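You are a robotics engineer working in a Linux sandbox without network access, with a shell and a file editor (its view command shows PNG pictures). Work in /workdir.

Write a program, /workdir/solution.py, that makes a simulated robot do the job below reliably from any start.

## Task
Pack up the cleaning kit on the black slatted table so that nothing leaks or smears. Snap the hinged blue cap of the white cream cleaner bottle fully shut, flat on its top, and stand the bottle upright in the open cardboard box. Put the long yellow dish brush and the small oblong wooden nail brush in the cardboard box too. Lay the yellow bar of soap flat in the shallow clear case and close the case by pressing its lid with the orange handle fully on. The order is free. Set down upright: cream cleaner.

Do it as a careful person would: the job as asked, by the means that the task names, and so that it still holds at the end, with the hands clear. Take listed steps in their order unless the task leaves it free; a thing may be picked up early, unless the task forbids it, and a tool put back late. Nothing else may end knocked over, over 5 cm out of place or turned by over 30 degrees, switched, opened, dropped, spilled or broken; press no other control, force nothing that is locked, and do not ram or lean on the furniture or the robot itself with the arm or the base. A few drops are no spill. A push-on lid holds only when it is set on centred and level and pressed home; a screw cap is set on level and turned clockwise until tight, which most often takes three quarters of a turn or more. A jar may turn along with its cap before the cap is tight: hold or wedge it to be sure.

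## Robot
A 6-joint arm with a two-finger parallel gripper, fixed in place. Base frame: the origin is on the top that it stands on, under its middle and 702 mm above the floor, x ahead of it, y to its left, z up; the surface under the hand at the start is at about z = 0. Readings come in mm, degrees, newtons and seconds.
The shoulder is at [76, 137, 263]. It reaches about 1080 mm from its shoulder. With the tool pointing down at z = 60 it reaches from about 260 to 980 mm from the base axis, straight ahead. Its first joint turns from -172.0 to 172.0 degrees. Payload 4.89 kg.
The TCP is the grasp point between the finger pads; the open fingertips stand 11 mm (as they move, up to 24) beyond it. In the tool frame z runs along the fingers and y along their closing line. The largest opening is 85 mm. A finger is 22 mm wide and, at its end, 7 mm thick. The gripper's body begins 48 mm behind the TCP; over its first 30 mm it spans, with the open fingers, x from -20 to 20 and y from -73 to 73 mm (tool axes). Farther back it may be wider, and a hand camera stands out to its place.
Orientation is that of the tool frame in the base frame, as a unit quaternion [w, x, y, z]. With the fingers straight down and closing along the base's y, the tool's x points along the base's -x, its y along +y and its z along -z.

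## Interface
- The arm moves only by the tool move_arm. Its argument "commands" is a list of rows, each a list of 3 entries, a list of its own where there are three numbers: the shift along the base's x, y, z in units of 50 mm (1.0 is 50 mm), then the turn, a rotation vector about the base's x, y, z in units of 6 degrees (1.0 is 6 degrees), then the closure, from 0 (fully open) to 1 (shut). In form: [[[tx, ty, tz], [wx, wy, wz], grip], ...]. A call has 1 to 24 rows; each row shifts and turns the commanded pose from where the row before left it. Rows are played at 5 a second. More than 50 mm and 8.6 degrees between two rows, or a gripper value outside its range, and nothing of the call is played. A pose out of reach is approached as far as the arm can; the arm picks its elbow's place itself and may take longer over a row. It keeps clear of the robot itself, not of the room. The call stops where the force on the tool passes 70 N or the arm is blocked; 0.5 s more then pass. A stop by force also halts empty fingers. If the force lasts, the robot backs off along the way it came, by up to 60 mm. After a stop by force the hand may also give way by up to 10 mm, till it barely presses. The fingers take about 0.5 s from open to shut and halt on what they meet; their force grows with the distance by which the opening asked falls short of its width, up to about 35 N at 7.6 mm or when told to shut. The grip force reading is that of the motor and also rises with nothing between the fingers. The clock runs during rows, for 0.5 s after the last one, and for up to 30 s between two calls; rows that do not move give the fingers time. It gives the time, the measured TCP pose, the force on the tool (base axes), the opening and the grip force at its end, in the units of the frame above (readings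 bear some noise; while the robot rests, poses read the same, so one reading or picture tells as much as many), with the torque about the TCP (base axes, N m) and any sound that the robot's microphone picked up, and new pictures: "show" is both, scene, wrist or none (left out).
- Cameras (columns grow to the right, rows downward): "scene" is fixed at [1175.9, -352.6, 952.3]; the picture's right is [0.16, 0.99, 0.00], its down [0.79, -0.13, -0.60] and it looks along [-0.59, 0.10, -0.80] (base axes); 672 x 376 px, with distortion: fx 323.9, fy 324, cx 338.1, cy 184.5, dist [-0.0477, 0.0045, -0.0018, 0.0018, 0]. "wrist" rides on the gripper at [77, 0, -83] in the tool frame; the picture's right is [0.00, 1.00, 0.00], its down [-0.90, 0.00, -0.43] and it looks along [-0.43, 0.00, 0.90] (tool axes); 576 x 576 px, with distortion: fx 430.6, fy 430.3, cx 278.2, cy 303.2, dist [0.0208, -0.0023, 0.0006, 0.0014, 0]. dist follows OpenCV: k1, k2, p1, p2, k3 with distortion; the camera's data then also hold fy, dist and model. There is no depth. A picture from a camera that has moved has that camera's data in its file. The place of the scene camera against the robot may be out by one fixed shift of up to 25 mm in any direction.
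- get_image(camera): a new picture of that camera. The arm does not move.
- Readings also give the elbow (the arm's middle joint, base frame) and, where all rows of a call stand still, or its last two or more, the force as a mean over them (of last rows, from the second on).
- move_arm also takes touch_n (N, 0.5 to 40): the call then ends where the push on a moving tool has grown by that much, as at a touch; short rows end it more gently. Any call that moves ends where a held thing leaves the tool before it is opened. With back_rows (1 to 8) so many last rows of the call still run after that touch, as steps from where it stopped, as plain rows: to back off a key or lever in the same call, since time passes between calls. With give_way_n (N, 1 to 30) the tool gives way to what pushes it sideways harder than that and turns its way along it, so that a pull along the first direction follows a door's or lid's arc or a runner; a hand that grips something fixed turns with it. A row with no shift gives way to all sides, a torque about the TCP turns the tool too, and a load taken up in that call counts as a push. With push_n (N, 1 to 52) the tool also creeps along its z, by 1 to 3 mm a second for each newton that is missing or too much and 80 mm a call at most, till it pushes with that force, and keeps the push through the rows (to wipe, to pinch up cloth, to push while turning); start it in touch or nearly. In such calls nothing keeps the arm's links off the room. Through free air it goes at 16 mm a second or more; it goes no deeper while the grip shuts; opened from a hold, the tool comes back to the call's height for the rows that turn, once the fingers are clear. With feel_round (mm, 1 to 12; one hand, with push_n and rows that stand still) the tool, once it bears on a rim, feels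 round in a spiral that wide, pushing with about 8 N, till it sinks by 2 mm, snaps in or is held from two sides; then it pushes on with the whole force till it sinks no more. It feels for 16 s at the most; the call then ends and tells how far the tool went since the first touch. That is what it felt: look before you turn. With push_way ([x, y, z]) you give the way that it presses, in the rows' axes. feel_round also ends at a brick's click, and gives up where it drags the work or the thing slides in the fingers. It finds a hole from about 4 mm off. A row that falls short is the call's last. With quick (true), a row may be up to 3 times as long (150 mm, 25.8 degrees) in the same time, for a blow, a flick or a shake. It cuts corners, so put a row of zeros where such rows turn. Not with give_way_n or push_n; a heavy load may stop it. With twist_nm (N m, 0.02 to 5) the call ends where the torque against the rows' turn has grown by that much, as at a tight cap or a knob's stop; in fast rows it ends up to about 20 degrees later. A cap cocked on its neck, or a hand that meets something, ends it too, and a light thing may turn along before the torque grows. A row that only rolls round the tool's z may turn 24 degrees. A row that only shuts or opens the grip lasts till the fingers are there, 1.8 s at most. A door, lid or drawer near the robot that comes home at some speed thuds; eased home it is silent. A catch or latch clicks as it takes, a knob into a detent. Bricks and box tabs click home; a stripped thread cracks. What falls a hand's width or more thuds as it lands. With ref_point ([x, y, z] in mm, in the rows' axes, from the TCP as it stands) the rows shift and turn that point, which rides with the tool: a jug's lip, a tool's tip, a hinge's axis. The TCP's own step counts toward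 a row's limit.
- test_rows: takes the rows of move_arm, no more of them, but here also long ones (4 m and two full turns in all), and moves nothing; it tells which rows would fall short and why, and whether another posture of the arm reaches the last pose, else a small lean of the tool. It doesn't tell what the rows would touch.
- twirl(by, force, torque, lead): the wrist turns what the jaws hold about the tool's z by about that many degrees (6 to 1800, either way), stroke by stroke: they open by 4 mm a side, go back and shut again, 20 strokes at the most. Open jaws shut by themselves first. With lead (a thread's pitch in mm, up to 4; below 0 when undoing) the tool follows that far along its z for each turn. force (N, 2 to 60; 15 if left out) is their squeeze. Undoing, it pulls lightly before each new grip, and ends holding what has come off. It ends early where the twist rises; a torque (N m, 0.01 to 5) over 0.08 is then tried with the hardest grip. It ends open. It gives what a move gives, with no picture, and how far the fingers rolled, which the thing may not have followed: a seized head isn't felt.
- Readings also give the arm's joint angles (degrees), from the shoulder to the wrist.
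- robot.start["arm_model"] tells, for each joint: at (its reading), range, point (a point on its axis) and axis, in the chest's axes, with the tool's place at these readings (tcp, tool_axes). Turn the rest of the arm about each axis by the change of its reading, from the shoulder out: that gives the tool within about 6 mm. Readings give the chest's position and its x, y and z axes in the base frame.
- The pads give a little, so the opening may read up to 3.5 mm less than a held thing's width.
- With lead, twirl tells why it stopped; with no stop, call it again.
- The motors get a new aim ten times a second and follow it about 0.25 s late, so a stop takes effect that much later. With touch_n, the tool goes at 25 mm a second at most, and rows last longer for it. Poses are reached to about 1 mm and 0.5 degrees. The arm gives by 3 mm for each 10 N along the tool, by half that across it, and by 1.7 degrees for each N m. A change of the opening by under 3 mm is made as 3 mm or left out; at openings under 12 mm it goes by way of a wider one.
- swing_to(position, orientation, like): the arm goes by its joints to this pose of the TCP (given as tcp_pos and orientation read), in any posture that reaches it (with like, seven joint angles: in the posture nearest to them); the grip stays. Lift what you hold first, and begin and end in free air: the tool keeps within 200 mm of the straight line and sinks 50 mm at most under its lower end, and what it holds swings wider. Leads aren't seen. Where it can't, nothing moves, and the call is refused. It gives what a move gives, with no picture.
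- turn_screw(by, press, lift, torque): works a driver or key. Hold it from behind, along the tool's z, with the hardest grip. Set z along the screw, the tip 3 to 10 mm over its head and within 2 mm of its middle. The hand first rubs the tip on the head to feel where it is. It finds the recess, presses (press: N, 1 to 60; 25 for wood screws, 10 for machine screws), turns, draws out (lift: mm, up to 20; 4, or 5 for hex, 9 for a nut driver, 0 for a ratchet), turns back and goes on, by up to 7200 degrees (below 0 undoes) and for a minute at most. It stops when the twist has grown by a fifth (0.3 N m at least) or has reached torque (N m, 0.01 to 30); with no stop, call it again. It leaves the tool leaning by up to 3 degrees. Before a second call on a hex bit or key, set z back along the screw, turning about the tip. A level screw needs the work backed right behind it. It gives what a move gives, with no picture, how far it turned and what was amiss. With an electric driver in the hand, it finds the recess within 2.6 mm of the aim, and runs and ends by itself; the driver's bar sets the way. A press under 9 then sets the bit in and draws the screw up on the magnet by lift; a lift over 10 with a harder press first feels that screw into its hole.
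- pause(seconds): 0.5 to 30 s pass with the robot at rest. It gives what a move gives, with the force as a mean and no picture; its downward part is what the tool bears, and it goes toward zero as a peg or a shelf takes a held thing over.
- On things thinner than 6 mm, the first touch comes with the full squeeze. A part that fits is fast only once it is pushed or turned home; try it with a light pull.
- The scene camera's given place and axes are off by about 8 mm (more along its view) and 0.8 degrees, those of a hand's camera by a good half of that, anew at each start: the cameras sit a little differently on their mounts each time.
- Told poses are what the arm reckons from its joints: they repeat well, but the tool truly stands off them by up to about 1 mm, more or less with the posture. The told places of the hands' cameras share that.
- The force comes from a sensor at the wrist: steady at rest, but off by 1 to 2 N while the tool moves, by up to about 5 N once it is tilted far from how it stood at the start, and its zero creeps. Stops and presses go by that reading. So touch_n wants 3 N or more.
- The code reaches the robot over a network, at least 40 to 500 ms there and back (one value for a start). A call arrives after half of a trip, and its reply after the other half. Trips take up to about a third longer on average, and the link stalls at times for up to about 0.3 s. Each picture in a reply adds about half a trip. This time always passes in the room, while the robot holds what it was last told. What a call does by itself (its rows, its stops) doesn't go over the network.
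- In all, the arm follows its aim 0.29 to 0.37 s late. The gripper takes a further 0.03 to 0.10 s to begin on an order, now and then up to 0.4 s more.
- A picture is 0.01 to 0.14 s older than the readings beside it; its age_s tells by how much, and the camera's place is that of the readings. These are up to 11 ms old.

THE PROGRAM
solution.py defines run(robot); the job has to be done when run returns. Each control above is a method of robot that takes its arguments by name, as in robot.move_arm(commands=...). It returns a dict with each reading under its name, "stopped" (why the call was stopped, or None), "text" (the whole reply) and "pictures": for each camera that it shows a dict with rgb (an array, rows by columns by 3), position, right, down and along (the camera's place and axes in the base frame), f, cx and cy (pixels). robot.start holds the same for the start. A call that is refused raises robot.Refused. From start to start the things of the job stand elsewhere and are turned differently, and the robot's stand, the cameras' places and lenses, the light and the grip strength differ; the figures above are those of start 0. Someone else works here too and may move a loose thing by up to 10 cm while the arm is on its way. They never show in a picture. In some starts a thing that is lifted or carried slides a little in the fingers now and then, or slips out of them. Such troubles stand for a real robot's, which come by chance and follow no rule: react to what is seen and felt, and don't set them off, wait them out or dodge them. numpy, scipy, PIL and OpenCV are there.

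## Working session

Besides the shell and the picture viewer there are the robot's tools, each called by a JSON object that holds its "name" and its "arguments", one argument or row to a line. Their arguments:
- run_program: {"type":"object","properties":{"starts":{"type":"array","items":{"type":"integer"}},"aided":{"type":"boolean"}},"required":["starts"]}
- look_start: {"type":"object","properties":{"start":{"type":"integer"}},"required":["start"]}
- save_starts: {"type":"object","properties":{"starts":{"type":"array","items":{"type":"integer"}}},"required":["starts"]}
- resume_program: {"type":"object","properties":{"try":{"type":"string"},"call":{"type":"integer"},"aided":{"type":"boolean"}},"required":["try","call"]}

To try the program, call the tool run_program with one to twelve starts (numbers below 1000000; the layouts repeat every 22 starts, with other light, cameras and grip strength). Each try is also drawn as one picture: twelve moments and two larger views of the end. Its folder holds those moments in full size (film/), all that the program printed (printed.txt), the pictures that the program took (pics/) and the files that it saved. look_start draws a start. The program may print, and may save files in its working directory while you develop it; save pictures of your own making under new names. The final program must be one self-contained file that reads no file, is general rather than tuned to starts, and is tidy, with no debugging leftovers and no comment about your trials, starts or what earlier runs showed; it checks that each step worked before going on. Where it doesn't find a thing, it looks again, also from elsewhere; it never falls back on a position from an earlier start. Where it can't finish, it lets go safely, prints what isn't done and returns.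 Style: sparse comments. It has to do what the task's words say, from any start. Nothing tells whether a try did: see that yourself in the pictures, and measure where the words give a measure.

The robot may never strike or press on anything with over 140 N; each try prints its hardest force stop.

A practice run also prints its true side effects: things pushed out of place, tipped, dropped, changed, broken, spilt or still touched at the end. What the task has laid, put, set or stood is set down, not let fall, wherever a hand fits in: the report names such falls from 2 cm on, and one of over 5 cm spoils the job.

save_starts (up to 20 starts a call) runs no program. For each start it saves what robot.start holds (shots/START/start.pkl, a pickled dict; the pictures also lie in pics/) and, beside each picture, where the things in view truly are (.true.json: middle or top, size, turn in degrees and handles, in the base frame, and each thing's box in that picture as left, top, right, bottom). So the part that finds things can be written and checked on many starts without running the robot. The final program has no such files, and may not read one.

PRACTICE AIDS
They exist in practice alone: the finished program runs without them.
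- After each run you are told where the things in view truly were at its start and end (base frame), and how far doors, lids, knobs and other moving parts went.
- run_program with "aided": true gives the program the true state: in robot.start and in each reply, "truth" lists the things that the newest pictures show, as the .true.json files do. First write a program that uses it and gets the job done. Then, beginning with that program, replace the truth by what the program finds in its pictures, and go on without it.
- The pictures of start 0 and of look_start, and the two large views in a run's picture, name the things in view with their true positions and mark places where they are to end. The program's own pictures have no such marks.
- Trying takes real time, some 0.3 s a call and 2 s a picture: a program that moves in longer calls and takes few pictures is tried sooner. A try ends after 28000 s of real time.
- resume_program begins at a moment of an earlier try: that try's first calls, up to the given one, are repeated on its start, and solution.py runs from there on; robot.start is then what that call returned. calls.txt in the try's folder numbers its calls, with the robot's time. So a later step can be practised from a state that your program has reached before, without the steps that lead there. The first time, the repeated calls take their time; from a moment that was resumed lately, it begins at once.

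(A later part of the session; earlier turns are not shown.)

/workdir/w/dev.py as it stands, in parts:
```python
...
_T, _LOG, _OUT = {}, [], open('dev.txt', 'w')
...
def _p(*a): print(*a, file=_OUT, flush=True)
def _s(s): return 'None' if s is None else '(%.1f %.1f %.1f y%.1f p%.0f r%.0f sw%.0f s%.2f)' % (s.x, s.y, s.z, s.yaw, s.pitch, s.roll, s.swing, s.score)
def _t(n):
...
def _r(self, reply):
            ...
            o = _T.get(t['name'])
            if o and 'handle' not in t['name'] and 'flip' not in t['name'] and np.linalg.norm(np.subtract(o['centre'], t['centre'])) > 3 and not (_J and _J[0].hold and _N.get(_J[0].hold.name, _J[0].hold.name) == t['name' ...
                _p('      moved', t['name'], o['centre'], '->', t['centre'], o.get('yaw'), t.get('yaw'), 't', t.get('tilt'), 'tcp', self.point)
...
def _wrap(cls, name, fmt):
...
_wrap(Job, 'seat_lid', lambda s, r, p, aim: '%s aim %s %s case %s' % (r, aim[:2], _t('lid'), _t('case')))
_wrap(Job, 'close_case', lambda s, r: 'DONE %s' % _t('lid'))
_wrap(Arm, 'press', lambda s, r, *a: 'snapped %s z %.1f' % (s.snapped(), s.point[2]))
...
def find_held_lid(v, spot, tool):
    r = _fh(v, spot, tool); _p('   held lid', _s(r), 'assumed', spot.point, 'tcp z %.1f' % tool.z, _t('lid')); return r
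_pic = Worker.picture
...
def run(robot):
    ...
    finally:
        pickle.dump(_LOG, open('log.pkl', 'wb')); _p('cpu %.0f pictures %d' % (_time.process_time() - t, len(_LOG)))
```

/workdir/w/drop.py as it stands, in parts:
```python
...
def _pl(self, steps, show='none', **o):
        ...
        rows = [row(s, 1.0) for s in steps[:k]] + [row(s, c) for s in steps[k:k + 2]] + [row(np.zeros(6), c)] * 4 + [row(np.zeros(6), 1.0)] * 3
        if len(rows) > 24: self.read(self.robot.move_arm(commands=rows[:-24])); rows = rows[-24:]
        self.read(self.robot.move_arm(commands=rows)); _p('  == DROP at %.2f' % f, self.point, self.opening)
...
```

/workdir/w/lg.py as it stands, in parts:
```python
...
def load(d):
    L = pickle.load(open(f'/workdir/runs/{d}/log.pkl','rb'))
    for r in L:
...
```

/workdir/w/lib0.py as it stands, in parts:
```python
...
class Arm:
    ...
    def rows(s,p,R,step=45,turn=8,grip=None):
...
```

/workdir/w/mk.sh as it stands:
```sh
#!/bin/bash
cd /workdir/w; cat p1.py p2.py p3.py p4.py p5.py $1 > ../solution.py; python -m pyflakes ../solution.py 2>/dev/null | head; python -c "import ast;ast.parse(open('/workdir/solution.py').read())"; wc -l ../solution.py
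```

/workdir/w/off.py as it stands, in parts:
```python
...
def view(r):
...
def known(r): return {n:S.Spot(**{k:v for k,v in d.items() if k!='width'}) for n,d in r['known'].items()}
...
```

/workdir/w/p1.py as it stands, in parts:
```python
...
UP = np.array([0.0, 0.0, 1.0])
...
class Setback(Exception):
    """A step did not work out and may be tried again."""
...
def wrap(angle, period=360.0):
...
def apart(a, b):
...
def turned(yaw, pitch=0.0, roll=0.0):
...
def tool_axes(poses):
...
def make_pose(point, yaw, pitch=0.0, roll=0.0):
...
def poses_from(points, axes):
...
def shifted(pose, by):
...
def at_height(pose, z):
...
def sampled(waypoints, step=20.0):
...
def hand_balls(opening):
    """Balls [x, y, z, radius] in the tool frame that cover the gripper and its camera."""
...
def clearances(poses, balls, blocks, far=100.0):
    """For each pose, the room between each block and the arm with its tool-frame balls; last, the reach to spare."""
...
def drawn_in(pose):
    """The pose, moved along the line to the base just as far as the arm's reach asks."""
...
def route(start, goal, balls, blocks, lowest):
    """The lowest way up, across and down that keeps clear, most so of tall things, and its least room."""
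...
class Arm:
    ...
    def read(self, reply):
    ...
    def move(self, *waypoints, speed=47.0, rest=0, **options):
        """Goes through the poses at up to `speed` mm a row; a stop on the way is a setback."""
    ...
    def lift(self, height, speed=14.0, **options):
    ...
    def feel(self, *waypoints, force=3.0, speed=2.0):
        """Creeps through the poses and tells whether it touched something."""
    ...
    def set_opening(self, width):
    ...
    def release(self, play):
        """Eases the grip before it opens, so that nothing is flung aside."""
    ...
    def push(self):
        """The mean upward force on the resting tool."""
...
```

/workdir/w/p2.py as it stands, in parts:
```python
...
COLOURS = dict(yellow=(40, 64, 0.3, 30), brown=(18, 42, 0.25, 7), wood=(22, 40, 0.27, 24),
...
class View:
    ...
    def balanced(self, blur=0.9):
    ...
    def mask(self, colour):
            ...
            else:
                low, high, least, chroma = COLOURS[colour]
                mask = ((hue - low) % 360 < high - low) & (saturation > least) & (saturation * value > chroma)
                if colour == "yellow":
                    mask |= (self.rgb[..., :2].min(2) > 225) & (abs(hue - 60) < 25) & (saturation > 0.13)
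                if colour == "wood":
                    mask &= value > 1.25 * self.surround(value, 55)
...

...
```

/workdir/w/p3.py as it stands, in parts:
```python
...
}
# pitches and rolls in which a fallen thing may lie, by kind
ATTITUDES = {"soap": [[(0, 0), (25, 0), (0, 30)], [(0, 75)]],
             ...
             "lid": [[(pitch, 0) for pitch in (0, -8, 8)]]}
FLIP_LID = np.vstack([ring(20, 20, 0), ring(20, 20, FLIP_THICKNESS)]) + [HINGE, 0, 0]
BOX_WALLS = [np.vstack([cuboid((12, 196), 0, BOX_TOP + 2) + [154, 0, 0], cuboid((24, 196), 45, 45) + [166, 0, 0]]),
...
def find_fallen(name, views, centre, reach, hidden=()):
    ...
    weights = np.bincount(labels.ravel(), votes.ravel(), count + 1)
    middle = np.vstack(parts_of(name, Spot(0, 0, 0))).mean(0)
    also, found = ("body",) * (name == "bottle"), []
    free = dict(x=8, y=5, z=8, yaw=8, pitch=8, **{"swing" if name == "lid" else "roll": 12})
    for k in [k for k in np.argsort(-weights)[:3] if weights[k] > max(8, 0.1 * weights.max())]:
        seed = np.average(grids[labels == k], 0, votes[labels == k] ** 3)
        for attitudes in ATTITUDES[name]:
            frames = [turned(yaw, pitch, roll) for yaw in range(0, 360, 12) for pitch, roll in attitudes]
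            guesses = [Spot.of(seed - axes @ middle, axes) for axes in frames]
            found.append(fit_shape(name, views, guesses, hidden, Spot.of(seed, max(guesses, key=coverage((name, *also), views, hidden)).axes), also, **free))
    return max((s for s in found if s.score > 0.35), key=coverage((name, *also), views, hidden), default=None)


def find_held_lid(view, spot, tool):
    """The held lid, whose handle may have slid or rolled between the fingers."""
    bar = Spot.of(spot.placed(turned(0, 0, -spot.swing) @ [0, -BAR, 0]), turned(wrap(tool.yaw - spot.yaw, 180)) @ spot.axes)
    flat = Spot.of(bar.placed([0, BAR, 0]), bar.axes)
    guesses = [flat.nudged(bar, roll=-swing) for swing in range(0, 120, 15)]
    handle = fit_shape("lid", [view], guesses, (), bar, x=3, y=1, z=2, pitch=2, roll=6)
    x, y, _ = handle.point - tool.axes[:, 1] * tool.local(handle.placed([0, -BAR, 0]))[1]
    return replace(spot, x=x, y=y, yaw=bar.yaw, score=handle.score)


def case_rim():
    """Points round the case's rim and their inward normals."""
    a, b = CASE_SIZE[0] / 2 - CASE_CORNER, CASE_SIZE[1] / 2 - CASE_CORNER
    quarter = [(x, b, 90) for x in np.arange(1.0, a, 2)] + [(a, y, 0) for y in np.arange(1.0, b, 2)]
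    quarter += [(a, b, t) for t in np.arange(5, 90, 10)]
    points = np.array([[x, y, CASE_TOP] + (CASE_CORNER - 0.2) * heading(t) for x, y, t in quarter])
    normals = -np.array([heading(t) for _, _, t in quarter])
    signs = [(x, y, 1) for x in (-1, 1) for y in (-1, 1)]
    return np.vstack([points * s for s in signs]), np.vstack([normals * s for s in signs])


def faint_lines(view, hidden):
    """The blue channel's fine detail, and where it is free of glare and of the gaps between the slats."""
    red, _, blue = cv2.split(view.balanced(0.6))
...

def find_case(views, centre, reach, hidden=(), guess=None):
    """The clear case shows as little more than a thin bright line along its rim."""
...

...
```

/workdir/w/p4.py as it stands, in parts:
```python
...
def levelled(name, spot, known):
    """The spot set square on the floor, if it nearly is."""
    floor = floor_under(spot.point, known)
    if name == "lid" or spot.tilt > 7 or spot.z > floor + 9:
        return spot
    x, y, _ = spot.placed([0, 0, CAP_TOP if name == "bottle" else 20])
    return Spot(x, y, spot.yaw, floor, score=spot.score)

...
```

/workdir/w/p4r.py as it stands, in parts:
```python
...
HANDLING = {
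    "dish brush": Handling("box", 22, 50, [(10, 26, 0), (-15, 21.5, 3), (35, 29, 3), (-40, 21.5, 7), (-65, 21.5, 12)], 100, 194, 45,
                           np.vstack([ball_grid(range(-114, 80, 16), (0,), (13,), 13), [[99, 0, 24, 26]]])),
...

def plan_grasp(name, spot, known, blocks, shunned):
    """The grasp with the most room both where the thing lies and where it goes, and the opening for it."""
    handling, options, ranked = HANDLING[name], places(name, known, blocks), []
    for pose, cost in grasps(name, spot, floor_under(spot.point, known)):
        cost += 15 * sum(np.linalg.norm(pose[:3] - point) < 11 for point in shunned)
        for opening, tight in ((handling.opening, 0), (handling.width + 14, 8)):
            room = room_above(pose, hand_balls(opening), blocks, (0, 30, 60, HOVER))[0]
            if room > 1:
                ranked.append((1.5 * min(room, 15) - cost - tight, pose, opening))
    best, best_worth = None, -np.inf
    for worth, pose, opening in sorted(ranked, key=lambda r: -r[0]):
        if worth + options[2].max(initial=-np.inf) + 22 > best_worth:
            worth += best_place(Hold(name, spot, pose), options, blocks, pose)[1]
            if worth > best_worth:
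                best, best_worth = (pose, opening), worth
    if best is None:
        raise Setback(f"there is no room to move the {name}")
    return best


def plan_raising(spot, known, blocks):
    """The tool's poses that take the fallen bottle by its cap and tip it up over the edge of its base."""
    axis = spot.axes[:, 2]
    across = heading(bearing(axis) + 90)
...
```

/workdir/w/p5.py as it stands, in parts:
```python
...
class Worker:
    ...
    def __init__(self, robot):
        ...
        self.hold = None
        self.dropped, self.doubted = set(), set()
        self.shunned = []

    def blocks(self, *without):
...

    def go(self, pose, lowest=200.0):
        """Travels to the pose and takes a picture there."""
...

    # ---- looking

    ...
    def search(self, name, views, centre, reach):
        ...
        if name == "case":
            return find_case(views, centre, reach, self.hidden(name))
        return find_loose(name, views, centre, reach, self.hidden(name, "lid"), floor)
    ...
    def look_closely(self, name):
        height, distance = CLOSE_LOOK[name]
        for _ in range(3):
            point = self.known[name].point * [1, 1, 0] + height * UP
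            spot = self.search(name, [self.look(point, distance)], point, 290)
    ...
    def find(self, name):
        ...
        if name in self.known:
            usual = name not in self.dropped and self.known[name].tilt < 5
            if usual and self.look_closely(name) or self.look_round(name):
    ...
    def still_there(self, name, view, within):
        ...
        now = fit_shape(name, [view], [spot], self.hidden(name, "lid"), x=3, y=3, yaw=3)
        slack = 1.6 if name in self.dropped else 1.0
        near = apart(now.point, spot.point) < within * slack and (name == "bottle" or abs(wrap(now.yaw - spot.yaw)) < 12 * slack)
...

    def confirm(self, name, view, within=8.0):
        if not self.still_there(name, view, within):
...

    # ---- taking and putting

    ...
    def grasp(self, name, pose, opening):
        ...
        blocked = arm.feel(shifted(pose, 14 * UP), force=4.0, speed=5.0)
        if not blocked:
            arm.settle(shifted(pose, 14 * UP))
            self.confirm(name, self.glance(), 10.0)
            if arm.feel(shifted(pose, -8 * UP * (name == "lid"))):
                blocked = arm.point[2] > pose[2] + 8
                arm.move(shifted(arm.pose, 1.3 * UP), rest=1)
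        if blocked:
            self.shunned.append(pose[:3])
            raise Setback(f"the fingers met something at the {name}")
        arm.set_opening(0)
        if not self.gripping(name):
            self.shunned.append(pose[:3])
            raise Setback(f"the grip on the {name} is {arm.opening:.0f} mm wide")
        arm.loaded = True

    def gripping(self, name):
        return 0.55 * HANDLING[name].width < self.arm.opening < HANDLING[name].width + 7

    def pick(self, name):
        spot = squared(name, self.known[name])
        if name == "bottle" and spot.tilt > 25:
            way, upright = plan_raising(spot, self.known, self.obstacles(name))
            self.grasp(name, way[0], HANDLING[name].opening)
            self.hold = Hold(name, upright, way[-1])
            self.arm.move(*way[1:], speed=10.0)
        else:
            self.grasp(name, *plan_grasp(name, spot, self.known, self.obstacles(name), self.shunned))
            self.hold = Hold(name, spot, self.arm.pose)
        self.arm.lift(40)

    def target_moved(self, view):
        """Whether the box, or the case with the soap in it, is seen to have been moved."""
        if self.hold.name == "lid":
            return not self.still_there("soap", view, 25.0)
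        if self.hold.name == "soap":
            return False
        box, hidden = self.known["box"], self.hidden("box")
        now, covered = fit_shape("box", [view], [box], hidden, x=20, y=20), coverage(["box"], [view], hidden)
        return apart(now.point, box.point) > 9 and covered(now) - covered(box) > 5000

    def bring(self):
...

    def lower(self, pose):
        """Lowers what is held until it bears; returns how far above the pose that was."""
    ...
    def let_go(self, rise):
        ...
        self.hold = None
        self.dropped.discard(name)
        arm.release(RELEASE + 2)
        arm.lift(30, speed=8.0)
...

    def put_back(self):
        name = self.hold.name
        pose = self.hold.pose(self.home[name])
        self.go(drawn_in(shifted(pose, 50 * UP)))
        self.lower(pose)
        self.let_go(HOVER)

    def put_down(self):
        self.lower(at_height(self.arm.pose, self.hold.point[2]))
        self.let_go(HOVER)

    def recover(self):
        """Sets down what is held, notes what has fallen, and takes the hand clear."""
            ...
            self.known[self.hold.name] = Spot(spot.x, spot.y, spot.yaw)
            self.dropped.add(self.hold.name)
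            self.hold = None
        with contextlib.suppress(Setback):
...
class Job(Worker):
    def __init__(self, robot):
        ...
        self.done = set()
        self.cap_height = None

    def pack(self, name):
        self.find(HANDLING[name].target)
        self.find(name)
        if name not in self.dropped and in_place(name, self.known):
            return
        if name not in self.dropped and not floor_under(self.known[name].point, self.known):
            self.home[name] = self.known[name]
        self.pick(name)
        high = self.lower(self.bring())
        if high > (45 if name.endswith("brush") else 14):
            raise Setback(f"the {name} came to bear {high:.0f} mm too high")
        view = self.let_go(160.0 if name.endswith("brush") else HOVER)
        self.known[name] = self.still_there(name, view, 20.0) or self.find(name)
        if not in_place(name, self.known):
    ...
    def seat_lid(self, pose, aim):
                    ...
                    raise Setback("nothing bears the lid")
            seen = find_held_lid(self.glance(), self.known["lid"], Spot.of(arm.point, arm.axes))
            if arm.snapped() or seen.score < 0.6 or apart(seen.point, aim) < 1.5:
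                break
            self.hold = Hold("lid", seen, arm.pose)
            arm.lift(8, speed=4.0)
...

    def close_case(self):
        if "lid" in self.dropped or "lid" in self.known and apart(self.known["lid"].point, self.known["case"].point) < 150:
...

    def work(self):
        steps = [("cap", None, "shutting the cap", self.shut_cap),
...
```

```bash
cd /workdir/w; mkdir -p old; cp p?.py old/; python - <<'E'
def sub(f, a, b):
    s=open(f).read(); assert s.count(a)==1,(f,a,s.count(a)); open(f,'w').write(s.replace(a,b))

# ---- p2
sub('p2.py','''                low, high, least, chroma = COLOURS[colour]
                mask = ((hue - low) % 360 < high - low) & (saturation > least) & (saturation * value > chroma)
''','''                low, high, least, chroma = COLOURS[colour]
                # close up, the wood is seen at a glancing angle and looks pale
                pale = np.clip(self.at[2] / 330, 0.4, 1) if colour == "wood" else 1.0
                mask = ((hue - low) % 360 < high - low) & (saturation > least * pale) & (saturation * value > chroma * pale)
''')

# ---- p3
s=open('p3.py').read()
a=s.index('def find_case(')
s=s[:a]+'''def rim_contrast(views, layers, spot, outside, inside):
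    """How much brighter it is just inside each point of the rim than outside, and which points are seen."""
    grid = spot.placed([RIM - outside * RIM_NORMALS, RIM + inside * RIM_NORMALS])
    values, seen = map(np.array, zip(*[v.sample(*layer, grid) for v, layer in zip(views, layers)]))
    seen = seen.all(1)
    rise = np.tanh((values[:, 1] - values[:, 0]) / (10 * outside ** -0.7 + 6)) * seen
    return rise.sum(0) / np.maximum(seen.sum(0), 1), seen.any(0)


def fit_case(views, layers, rough):
    def contrast(pose, *spans):
        return rim_contrast(views, layers, Spot(*pose), *spans)

    pose = max(([rough.x + x, rough.y + y, rough.yaw + t] for x in (-2, 0, 2) for y in (-2, 0, 2) for t in (-1, 0, 1)),
               key=lambda p: contrast(p, 3.0, 1.2)[0].sum())
    for spans in ((3.0, 1.2), (0.9, 0.9)):
        pose = minimize(lambda p: -contrast(p, *spans)[0].sum(), pose, method="Nelder-Mead", options=dict(
            initial_simplex=np.vstack([pose, pose + np.diag([0.8, 0.8, 0.4])]), xatol=0.05, fatol=np.inf)).x
    line, seen = contrast(pose, 2.5, 1.1)
    sides = [line[seen & (RIM_NORMALS[:, k] * s > 0.7)] for k in (0, 1) for s in (-1, 1)]
    sides = sorted(side.sum() / max(len(side), 25) for side in sides)
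    return Spot(*pose, score=(sides[0] + sides[1]) / 2)


def find_case(views, centre, reach, hidden=(), guess=None):
    """The clear case shows as little more than a thin bright line along its rim."""
    layers = [faint_lines(v, hidden) for v in views]
    return best_of([fit_case(views, layers, rough) for rough in (rough_case(views, layers, centre, reach), guess) if rough], 0.38)


def rim_shows(view, case, hidden):
    """Whether what a near view shows of the case's rim lies where it should."""
    layers = [(2 * view.balanced(1.2)[..., 2], faint_lines(view, hidden)[1])]
    tries = [rim_contrast([view], layers, case.nudged(case, x, y), 2.5, 1.1) for x in range(-4, 5, 2) for y in range(-4, 5, 2)]
    return any(line.sum() >= 0.55 * seen.sum() for line, seen in tries)
'''
s=s.replace('''    return np.vstack([points * s for s in signs]), np.vstack([normals * s for s in signs])
''','''    return np.vstack([points * s for s in signs]), np.vstack([normals * s for s in signs])


RIM, RIM_NORMALS = case_rim()
''')
open('p3.py','w').write(s)
sub('p3.py','''    return replace(spot, x=x, y=y, yaw=bar.yaw, score=handle.score)''','''    return Spot(x, y, bar.yaw, spot.z, handle.pitch, handle.roll + spot.swing, spot.swing, handle.score)''')

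# ---- p4
import shutil; shutil.copy('p4r.py','p4.py')
sub('p4.py','Handling("box", 22, 50,','Handling("box", 24, 50,')
s=open('p4.py').read()
a,b=s.index('def plan_grasp('),s.index('def plan_raising(')
s=s[:a]+'''def plan_grasp(name, spot, known, blocks, shunned):
    """The grasp with the most room both where the thing lies and where it goes, and the opening for it."""
    handling, options = HANDLING[name], places(name, known, blocks)
    hands = {opening: np.vstack([hand_balls(opening), hand_balls((opening + handling.width) / 2)])
             for opening in (handling.opening, handling.width + 14)}
    ranked = [(cost + 8 * (opening < handling.opening) + 15 * sum(np.linalg.norm(pose[:3] - p) < 11 for p in shunned), pose, opening)
              for pose, cost in grasps(name, spot, floor_under(spot.point, known)) for opening in hands]
    best, best_worth, most = None, -np.inf, options[2].max(initial=-np.inf) + 22
    for cost, pose, opening in sorted(ranked, key=lambda r: r[0]):
        if 22 - cost + most <= best_worth:
            break
        room = room_above(pose, hands[opening], blocks, (0, 30, 60, HOVER))[0]
        worth = 1.5 * min(room, 15) - cost
        if room > 1 and worth + most > best_worth and clearances(pose, hand_balls(handling.width), blocks).min() > -3:
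            worth += best_place(Hold(name, spot, pose), options, blocks, pose)[1]
            if worth > best_worth:
                best, best_worth = (pose, opening), worth
    if best is None:
        raise Setback(f"there is no room to move the {name}")
    return best


'''+s[b:]
open('p4.py','w').write(s)
E
time V=1 python t_plan.py 0 2 11
```

```text
layout 0 box [821. -47.] 125.0 shoulder in box [475. 596.]
  nail brush along    0 lean    0 open 62 room  20  17 thing  24 at [-80.  27.] -158 -12 turn 69 route  24 z 219
  dish brush along   10 lean    0 open 50 room  20  19 thing  13 at [ 12. -45.] 0 -24 turn 109 route  24 z 234
  bottle     along    0 lean    0 open 75 room  20  20 thing  22 at [60. 36.] -60 0 turn 10 route  27 z 379
   0.9s
layout 2 box [783. -37.] 134.0 shoulder in box [529. 494.]
  nail brush along  -24 lean    0 open 62 room  19  17 thing  14 at [-80.  36.] 135 0 turn -138 route  13 z 218
  dish brush along   10 lean    0 open 50 room  16  15 thing  13 at [ 12. -45.] -174 24 turn 42 route  12 z 234
  bottle     along    0 lean    0 open 75 room  20  20 thing  19 at [48. 30.] -60 0 turn -59 route  27 z 379
   0.9s
layout 11 box [ 972. -140.] -38.0 shoulder in box [-805. -451.]
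  nail brush along    1 lean   10 open 62 room  20  20 thing  19 at [ 60. -36.] -135 24 turn 55 route  24 z 221
  dish brush along   10 lean    0 open 50 room  20  15 thing  15 at [-12.  45.] -174 -24 turn 64 route  22 z 234
  bottle     along    0 lean    0 open 75 room  20  20 thing  19 at [-84. -48.] 90 0 turn 34 route  27 z 379
   1.0s
real	0m3.309s
user	0m3.359s
sys	0m0.151s
```

```bash
cd /workdir/w; cat > ed.py <<'E'
def sub(f, a, b):
    s=open(f).read(); assert s.count(a)==1,(f,a,s.count(a)); open(f,'w').write(s.replace(a,b))
def between(f, a, b, new):
    s=open(f).read(); i=s.index(a); j=s.index(b,i+1) if b else len(s); open(f,'w').write(s[:i]+new+s[j:])
E
python - <<'E'
from ed import *
between('p3.py','# pitches and rolls in which','FLIP_LID =','''# pitch, roll and height with which a fallen thing may rest on the table; pitches and rolls with which it may lean
RESTS = {"soap": [(0, 0, 0)], "nail brush": [(0, 0, 0), (0, 90, 18), (0, 180, 34)], "dish brush": [(0, 0, 0)],
         "bottle": [(0, 0, 0), (90, 0, 23), (0, 90, 40)], "lid": []}
LEANS = {"soap": [[(0, 0), (25, 0), (0, 30)], [(0, 75)]],
         "nail brush": [[(pitch, roll) for pitch in (0, -30, 30)] for roll in (0, 90)],
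         "dish brush": [[(pitch, roll) for pitch in (0, -20, 20, -40, 40)] for roll in (0, 90, 180, 270)],
         "bottle": [[(tilt, 0) for tilt in (0, 30, 60, 90)], [(0, tilt) for tilt in (30, 60, 90)]],
         "lid": [[(pitch, roll) for pitch in (0, -8, 8)] for roll in (0, -45, -90)]}
''')
between('p3.py','    middle = np.vstack(parts_of(name, Spot(0, 0, 0))).mean(0)','def find_held_lid','''    middle = np.vstack(parts_of(name, Spot(0, 0, 0))).mean(0)
    also, found = ("body",) * (name == "bottle"), []
    covered = coverage((name, *also), views, hidden)

    def guess(seed, attitudes):
        frames = [turned(yaw, pitch, roll) for yaw in range(0, 360, 12) for pitch, roll in attitudes]
        return max((Spot.of(seed - axes @ middle, axes) for axes in frames), key=covered)

    for k in [k for k in np.argsort(-weights)[:3] if weights[k] > max(8, 0.1 * weights.max())]:
        seed = np.average(grids[labels == k], 0, votes[labels == k] ** 3)
        for *attitude, z in RESTS[name]:
            spot = fit_shape(name, views, [guess(seed, [attitude])], hidden, Spot(*seed[:2], 0), also, x=6, y=6, z=6, yaw=8)
            found.append((spot, 1.08 if -7 < spot.z - z < 13 else 1.0))
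        for attitudes in LEANS[name]:
            first = guess(seed, attitudes)
            found.append((fit_shape(name, views, [first], hidden, Spot.of(seed, first.axes), also, x=8, y=5, z=8, yaw=8, pitch=8, roll=12), 1.0))
    return max((f for f in found if f[0].score > 0.35), key=lambda f: f[1] * covered(f[0]), default=[None])[0]


def lid_under(handle, yaw):
    """The lid under a handle that was fitted on its own; if that stands up, the lid is turned least from `yaw`."""
    roll = -LID_TILT * (handle.z < PIVOT_ON_TABLE + 6)
    both = [Spot.of(handle.point, handle.axes @ turned(0, flip)) for flip in (0, 180)]
    both = [replace(s, roll=roll, swing=wrap(roll - s.roll), score=handle.score) for s in both]
    return min(both, key=lambda s: abs(wrap(s.yaw - yaw)) + 999 * (abs(s.swing - 45) > 80))


''')
sub('p4.py','''    floor = floor_under(spot.point, known)
    if name == "lid" or spot.tilt > 7 or spot.z > floor + 9:
''','''    floor = floor_under(spot.point, known)
    if name == "lid":
        return lid_under(spot, known.get(name, spot).yaw)
    if spot.tilt > 7 or spot.z > floor + 9:
''')

f='p5.py'
sub(f,'''        self.dropped, self.doubted = set(), set()
        self.shunned = []
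''','''        self.unsettled = set()      # things that were taken and not yet set down in their places
        self.shunned = []           # where a thing lay, and a grasp that failed there
        self.doubts = []            # where the camera was when it missed a thing
''')
between(f,'    def go(self','    # ---- looking','''    def way_to(self, pose, lowest=200.0):
        if self.hold:
            lowest = self.hold.handling.carried + self.hold.point[2]
        way, room = route(self.arm.pose, pose, self.balls(), self.blocks(), lowest)
        if room < 0:
            raise Setback("there is no free way")
        return way

    def travel(self, *way):
        """Goes through the poses and takes a picture at the last."""
        self.arm.move(*way, speed=32.0 if self.hold else 47.0, rest=1, show="wrist")
        return self.picture()

    def go(self, pose, lowest=200.0):
        return self.travel(*self.way_to(pose, lowest))

''')
sub(f,'return find_case(views, centre, reach, self.hidden(name))','return find_case(views, centre, reach, self.hidden(name), self.known.get(name))')
sub(f,'usual = name not in self.dropped and','usual = name not in self.unsettled and')
sub(f,'slack = 1.6 if name in self.dropped else 1.0','slack = 1.6 if name in self.unsettled else 1.0')
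between(f,'    def confirm(','    # ---- taking and putting','''    def doubt(self, name, view):
        """A setback, unless the thing was missed from here before and has since been found in the same place."""
        if not any(np.linalg.norm(view.at - at) < 10 for at in self.doubts):
            self.doubts.append(view.at)
            raise Setback(f"the {name} is not where it was")

    def confirm(self, name, view, within=8.0):
        if not self.still_there(name, view, within):
            self.doubt(name, view)

''')
between(f,'        if blocked:\n            self.shunned','    def lower(','''        if not blocked:
            arm.set_opening(0)
            self.unsettled.add(name)
        if blocked or not self.gripping(name):
            self.shunned.append((self.known[name].point, pose[:3]))
            raise Setback(f"the fingers met something at the {name}" if blocked else f"the grip is {arm.opening:.0f} mm wide")
        arm.loaded = True

    def gripping(self, name):
        return 0.55 * HANDLING[name].width < self.arm.opening < HANDLING[name].width + 3

    def pick(self, name):
        spot = squared(name, self.known[name])
        if name == "bottle" and spot.tilt > 25:
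            way, upright = plan_raising(spot, self.known, self.obstacles(name))
            self.grasp(name, way[0], HANDLING[name].opening)
            self.hold = Hold(name, upright, way[-1])
            self.arm.move(*way[1:], speed=10.0)
        else:
            shunned = [point for place, point in self.shunned if apart(place, self.known[name].point) < 20]
            self.grasp(name, *plan_grasp(name, spot, self.known, self.obstacles(name), shunned))
            self.hold = Hold(name, spot, self.arm.pose)
        self.arm.lift(40)

    def target_moved(self, view):
        """Whether the box, the case or the soap in the case is seen to have been moved."""
        if self.hold.name == "lid":
            return not self.still_there("soap", view, 25.0)
        if self.hold.name == "soap":
            return not rim_shows(view, self.known["case"], self.hidden())
        box, hidden = self.known["box"], self.hidden("box")
        now, covered = fit_shape("box", [view], [box], hidden, x=20, y=20), coverage(["box"], [view], hidden)
        return apart(now.point, box.point) > 9 and covered(now) - covered(box) > 5000

    def held_lid(self, view):
        lid = find_held_lid(view, self.known["lid"], Spot.of(self.arm.point, self.arm.axes))
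        if lid.score > 0.6 and max(-lid.roll, abs(lid.pitch)) > 12:
            raise Setback("the lid has tipped in the fingers")
        return lid

    def bring(self):
        """Carries what is held to above its place and returns the tool's pose there."""
        name, handling = self.hold.name, self.hold.handling
        blocks = self.obstacles(name)
        pose, _ = best_place(self.hold, places(name, self.known, blocks), blocks, self.arm.pose)
        if pose is None:
            raise Setback(f"there is no room for the {name}")
        way = self.way_to(shifted(pose, handling.rise * UP))
        if name == "lid":
            # a tipped lid hangs low enough to sweep the case along
            for stage in sampled([self.arm.pose] + way, 60.0)[1:]:
                view = self.travel(stage)
                self.held_lid(view)
        else:
            view = self.travel(*way)
        if self.target_moved(view):
            self.doubt(handling.target, view)
        return pose

''')
sub(f,'''        self.dropped.discard(name)
        arm.release''','''        arm.release''')
between(f,'    def put_back(','    def put_down(','''    def put_back(self):
        name, home = self.hold.name, self.home[self.hold.name]
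        pose, above = self.hold.pose(home), 50 * UP
        if name == "lid":
            # it may hang on edge: it goes high and is laid down at a slant, so as to end handle up
            above = home.axes @ [0, 45, 135]
            self.arm.lift(max(pose[2] + above[2] - self.arm.point[2], 1))
        self.go(drawn_in(shifted(pose, above)))
        self.lower(pose)
        self.let_go(HOVER)

''')
sub(f,'''            self.dropped.add(self.hold.name)
''','')
sub(f,'''        self.cap_height = None
''','''        self.cap_height = None
        self.idle_push = 0.0
''')
between(f,'    def pack(','        high = self.lower','''    def pack(self, name):
        self.find(HANDLING[name].target)
        spot = self.find(name)
        if name not in self.unsettled and not floor_under(spot.point, self.known):
            self.home[name] = spot
        if in_place(name, self.known):
            if name not in self.unsettled:
                return
            # what fell into its place gets one try at being set down properly
            self.unsettled.discard(name)
        self.pick(name)
''')
sub(f,'''        self.known[name] = self.still_there(name, view, 20.0) or''','''        self.unsettled.discard(name)
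        self.known[name] = self.still_there(name, view, 20.0) or''')
sub(f,'''seen = find_held_lid(self.glance(), self.known["lid"], Spot.of(arm.point, arm.axes))''','''seen = self.held_lid(self.glance())''')
sub(f,'''            self.hold = Hold("lid", seen, arm.pose)''','''            self.hold = Hold("lid", replace(self.known["lid"], x=seen.x, y=seen.y, yaw=seen.yaw), arm.pose)''')
between(f,'    def close_case(','    def work(','''    def fold_handle(self, lid):
        """Rolls the lid's raised handle down under the closed fingers."""
        arm = self.arm
        bar = lid.placed([turned(0, 0, -swing) @ [0, -BAR, 0] for swing in np.linspace(lid.swing, 0, 8)])
        poses = np.array([make_pose(bar[0] + 52 * UP, lid.yaw + turn) for turn in (-90, 90)])
        pose = poses[clearances(poses, hand_balls(0), self.obstacles("lid")).min(1).argmax()]
        arm.set_opening(0)
        self.confirm("lid", self.go(pose))
        if not arm.feel(shifted(pose, -34 * UP), speed=1.5):
            raise Setback("the handle was not under the fingers")
        arm.move(*[shifted(arm.pose, point - bar[0]) for point in bar[1:]], speed=4.0)
        arm.lift(60)

    def measure_case(self):
        """Makes sure that the soap lies in the case, and takes the case's place from two opposite views."""
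        self.eye.calibrate()
        case = self.find("case")
        self.find("soap")
        if not in_place("soap", self.known):
            self.done.discard("soap")
            raise Setback("the soap does not lie in the case")
        other = self.look(case.placed([0, 0, CASE_TOP]), CLOSE_LOOK["case"][1], self.arm.pose[3] + 180)
        again = self.search("case", [other], case.point, 290) or case
        self.known["case"] = Spot((case.x + again.x) / 2, (case.y + again.y) / 2, case.yaw + wrap(again.yaw - case.yaw, 180) / 2)

    def close_case(self):
        if "lid" not in self.unsettled or self.find("lid").z < PIVOT_ON_TABLE + 6:
            self.measure_case()
        lid = self.find("lid")
        if lid.swing > 14:
            self.fold_handle(lid)
            lid = self.find("lid")
        if lid.swing > 30:
            raise Setback("the lid's handle stands up")
        if "lid" not in self.unsettled:
            self.home["lid"] = lid
        self.idle_push = self.arm.push()
        self.pick("lid")
        pose, case = self.bring(), self.known["case"]
        if not any(self.seat_lid(pose, case.placed([x, y, 0])) for x, y in ((0, 0), (0, 3), (0, -3), (3, 0), (-3, 0))):
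            raise Setback("the lid did not snap on")
        self.let_go(HOVER)

''')
sub(f,'''        for _ in range(3):
            for name, first''','''        for _ in range(4):
            for name, first''')

# dev
sub('dev.py',"""if o and 'handle' not in t['name'] and""","""if o and t['name'] != 'flat brush' and 'handle' not in t['name'] and""")
sub('dev.py',"""pickle.dump(_LOG, open('log.pkl', 'wb'));""","""[pickle.dump(_LOG[k:k + 60], open('log%s.pkl' % (k // 60 or ''), 'wb')) for k in range(0, len(_LOG), 60)];""")
sub('dev.py',"""_p('   held lid', _s(r), 'assumed', spot.point,""","""_p('   held lid', _s(r), 'off', (r.point - spot.point)[:2],""")
sub('dev.py',"""_wrap(Job, 'close_case',""","""_wrap(Job, 'fold_handle', lambda s, r, *a: _t('lid'))
_wrap(Job, 'close_case',""")
sub('lg.py',"""    L = pickle.load(open(f'/workdir/runs/{d}/log.pkl','rb'))""","""    import glob
    L = sum((pickle.load(open(p,'rb')) for p in sorted(glob.glob(f'/workdir/runs/{d}/log*.pkl'))), [])""")
sub('drop.py',"""        if len(rows) > 24: self.read(self.robot.move_arm(commands=rows[:-24])); rows = rows[-24:]""","""        while len(rows) > 24: n = min(24, len(rows) - 24); self.read(self.robot.move_arm(commands=rows[:n])); rows = rows[n:]""")
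E
grep -n "dropped\|doubted" p*.py; ./mk.sh dev.py
```

```text
1662 ../solution.py
```

```bash
cd /workdir/w; cat > tilt.py <<'E'
# ---- deliberate tipping of the lid
_once = [1]; _pick = Worker.pick
def _about(pose, point, axis, angle, n=6):
    out = []
    for a in np.linspace(0, angle, n + 1)[1:]:
        R = Rotation.from_rotvec(a * axis, degrees=True).as_matrix()
        out.append(poses_from([point + R @ (pose[:3] - point)], (R @ tool_axes(pose))[None])[0])
    return out
def _pk(self, name):
    if name != 'lid' or not _once[0]: return _pick(self, name)
    _once[0] = 0; arm = self.arm; lid = self.known['lid']
    self.grasp(name, *plan_grasp(name, lid, self.known, self.obstacles(name), []))
    start = arm.pose; ax = lid.axes[:, 0]
    self.hold = Hold(name, lid, arm.pose)
    arm.move(*_about(arm.pose, lid.point, ax, -40), speed=8.0)
    bar = lid.placed(turned(0, 0, -40) @ [0, -BAR, 0])
    arm.release(14); arm.move(*_about(arm.pose, bar, ax, 80), speed=12.0); arm.set_opening(0); arm.loaded = True
    arm.lift(130); bar = bar + 130 * UP
    arm.move(*_about(arm.pose, bar, ax, -40), speed=12.0); self.glance()
    _p('  == TIPPED', arm.pose, arm.opening, _t('lid'))
    arm.move(at_height(arm.pose, 140), speed=14.0)
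Worker.pick = _pk
E
./mk.sh "dev.py tilt.py"
```

```text
1684 ../solution.py
```

{"name": "run_program", "arguments": {
  "starts": [16,20,21],
  "aided": true
}}

```text
start 16: the program ran to its end; ended at 768 s after 320 calls; force stops 0; side effects: none; picture: runs/022_start16/film.png
truly, at the start (base frame, mm): cream cleaner flip lid middle [510.0, -103.0, 224.0], turned to 110.0 degrees (shut 0.0, open 150.0); cream cleaner middle [520.0, -132.0, 103.0], turned 18.0 degrees; dish brush middle [408.0, -416.0, 20.0], turned -62.0 degrees; dispatch carton middle [773.0, 32.0, 65.0], turned 129.0 degrees; nail brush middle [292.0, -496.0, 17.0], turned -144.0 degrees; bar of soap middle [403.0, -247.0, 15.0], turned -45.0 degrees; clear case top [671.0, -298.0, 4.0], turned -56.0 degrees; clear case middle [671.0, -298.0, 17.0], turned -56.0 degrees
truly, at the end (base frame, mm): cream cleaner flip lid middle [699.0, 46.0, 216.0], turned to -0.0 degrees (shut 0.0, open 150.0); cream cleaner middle [699.0, 46.0, 109.0], turned -50.0 degrees; dish brush middle [785.0, 52.0, 26.0], turned -39.0 degrees; dispatch carton middle [773.0, 32.0, 65.0], turned 129.0 degrees; bar of soap middle [670.0, -297.0, 19.0], turned -26.0 degrees; clear case top [671.0, -297.0, 4.0], turned -57.0 degrees; clear case middle [671.0, -297.0, 17.0], turned -57.0 degrees; case handle middle [656.0, -308.0, 43.0], turned to 0.6 degrees (shut 0.0, open 180.0); clear case lid middle [669.0, -299.0, 35.0], turned -57.0 degrees
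truly, parts that move: cream cleaner flip lid turns from 0 (shut) to 150 (open) degrees: 110 at the start, -0 to 110 on the way, -0 at the end; case handle turns from 0 (shut) to 180 (open) degrees: -0 at the start, -0 to 40.8 on the way, 0.6 at the end
Setback in packing the dish brush: it slipped out of the fingers
Setback in closing the case: it slipped out of the fingers
Setback in closing the case: the case is not where it was
Setback in closing the case: it slipped out of the fingers
The cleaning kit is packed.

start 20: the program ran to its end; ended at 793 s after 313 calls; force stops 0; side effects: none; picture: runs/022_start20/film.png
truly, at the start (base frame, mm): cream cleaner flip lid middle [449.0, -73.0, 224.0], turned to 110.0 degrees (shut 0.0, open 150.0); cream cleaner middle [425.0, -92.0, 103.0], turned -51.0 degrees; carton top [767.0, 9.0, 6.0], turned 151.0 degrees; dish brush middle [279.0, -339.0, 20.0], turned -24.0 degrees; dispatch carton middle [766.0, 12.0, 65.0], turned 151.0 degrees; nail brush middle [472.0, -382.0, 17.0], turned 144.0 degrees; bar of soap middle [368.0, -212.0, 15.0], turned -45.0 degrees; clear case top [620.0, -295.0, 4.0], turned -49.0 degrees; clear case middle [620.0, -295.0, 17.0], turned -49.0 degrees
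truly, at the end (base frame, mm): cream cleaner flip lid middle [714.0, -13.0, 216.0], turned to -0.0 degrees (shut 0.0, open 150.0); cream cleaner middle [714.0, -13.0, 109.0], turned -30.0 degrees; carton top [766.0, 9.0, 6.0], turned 151.0 degrees; dish brush middle [766.0, 35.0, 26.0], turned -17.0 degrees; dispatch carton middle [766.0, 12.0, 65.0], turned 151.0 degrees; nail brush middle [824.0, -51.0, 23.0], turned 173.0 degrees; bar of soap middle [620.0, -295.0, 19.0], turned -19.0 degrees; clear case top [621.0, -295.0, 4.0], turned -49.0 degrees; clear case middle [621.0, -295.0, 17.0], turned -49.0 degrees; case handle middle [607.0, -307.0, 45.0], turned to 7.8 degrees (shut 0.0, open 180.0); clear case lid middle [619.0, -296.0, 35.0], turned -49.0 degrees
truly, parts that move: cream cleaner flip lid turns from 0 (shut) to 150 (open) degrees: 110 at the start, 0 to 110 on the way, -0 at the end; case handle turns from 0 (shut) to 180 (open) degrees: -0 at the start, -0 to 80.2 on the way, 7.8 at the end
Setback in closing the case: the lid has tipped in the fingers
Setback in closing the case: it slipped out of the fingers
Setback in closing the case: the case is not where it was
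The cleaning kit is packed.

start 21: the program ran to its end; ended at 812 s after 309 calls; force stops 0; side effects: none; picture: runs/022_start21/film.png
truly, at the start (base frame, mm): cream cleaner flip lid middle [576.0, -10.0, 224.0], turned to 110.0 degrees (shut 0.0, open 150.0); cream cleaner middle [586.0, 19.0, 103.0], turned 161.0 degrees; dish brush middle [220.0, -357.0, 20.0], turned 142.0 degrees; dispatch carton middle [821.0, -103.0, 65.0], turned -40.0 degrees; nail brush middle [455.0, -209.0, 17.0], turned -35.0 degrees; bar of soap middle [351.0, -293.0, 15.0], turned 106.0 degrees; clear case top [706.0, -380.0, 4.0], turned 133.0 degrees; clear case middle [706.0, -380.0, 17.0], turned 133.0 degrees
truly, at the end (base frame, mm): cream cleaner flip lid middle [758.0, -96.0, 216.0], turned to -0.0 degrees (shut 0.0, open 150.0); cream cleaner middle [758.0, -96.0, 109.0], turned 171.0 degrees; carton top [821.0, -100.0, 6.0], turned -40.0 degrees; dish brush middle [844.0, -71.0, 26.0], turned 141.0 degrees; dispatch carton middle [821.0, -103.0, 65.0], turned -40.0 degrees; nail brush middle [863.0, -167.0, 23.0], turned -18.0 degrees; bar of soap middle [704.0, -380.0, 19.0], turned 162.0 degrees; clear case top [705.0, -380.0, 4.0], turned 132.0 degrees; clear case middle [705.0, -380.0, 17.0], turned 132.0 degrees; clear case lid middle [703.0, -382.0, 35.0], turned -47.0 degrees; case handle middle [692.0, -393.0, 43.0], turned to 1.0 degrees (shut 0.0, open 180.0); utensil crock middle [1082.0, -276.0, 80.0], turned -45.0 degrees
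truly, parts that move: cream cleaner flip lid turns from 0 (shut) to 150 (open) degrees: 110 at the start, -0 to 110 on the way, -0 at the end; case handle turns from 0 (shut) to 180 (open) degrees: -0 at the start, -0 to 77.4 on the way, 1 at the end
Setback in laying the soap in the case: the soap is not where it was
Setback in closing the case: the lid has tipped in the fingers
Setback in closing the case: the case is not where it was
The cleaning kit is packed.
```

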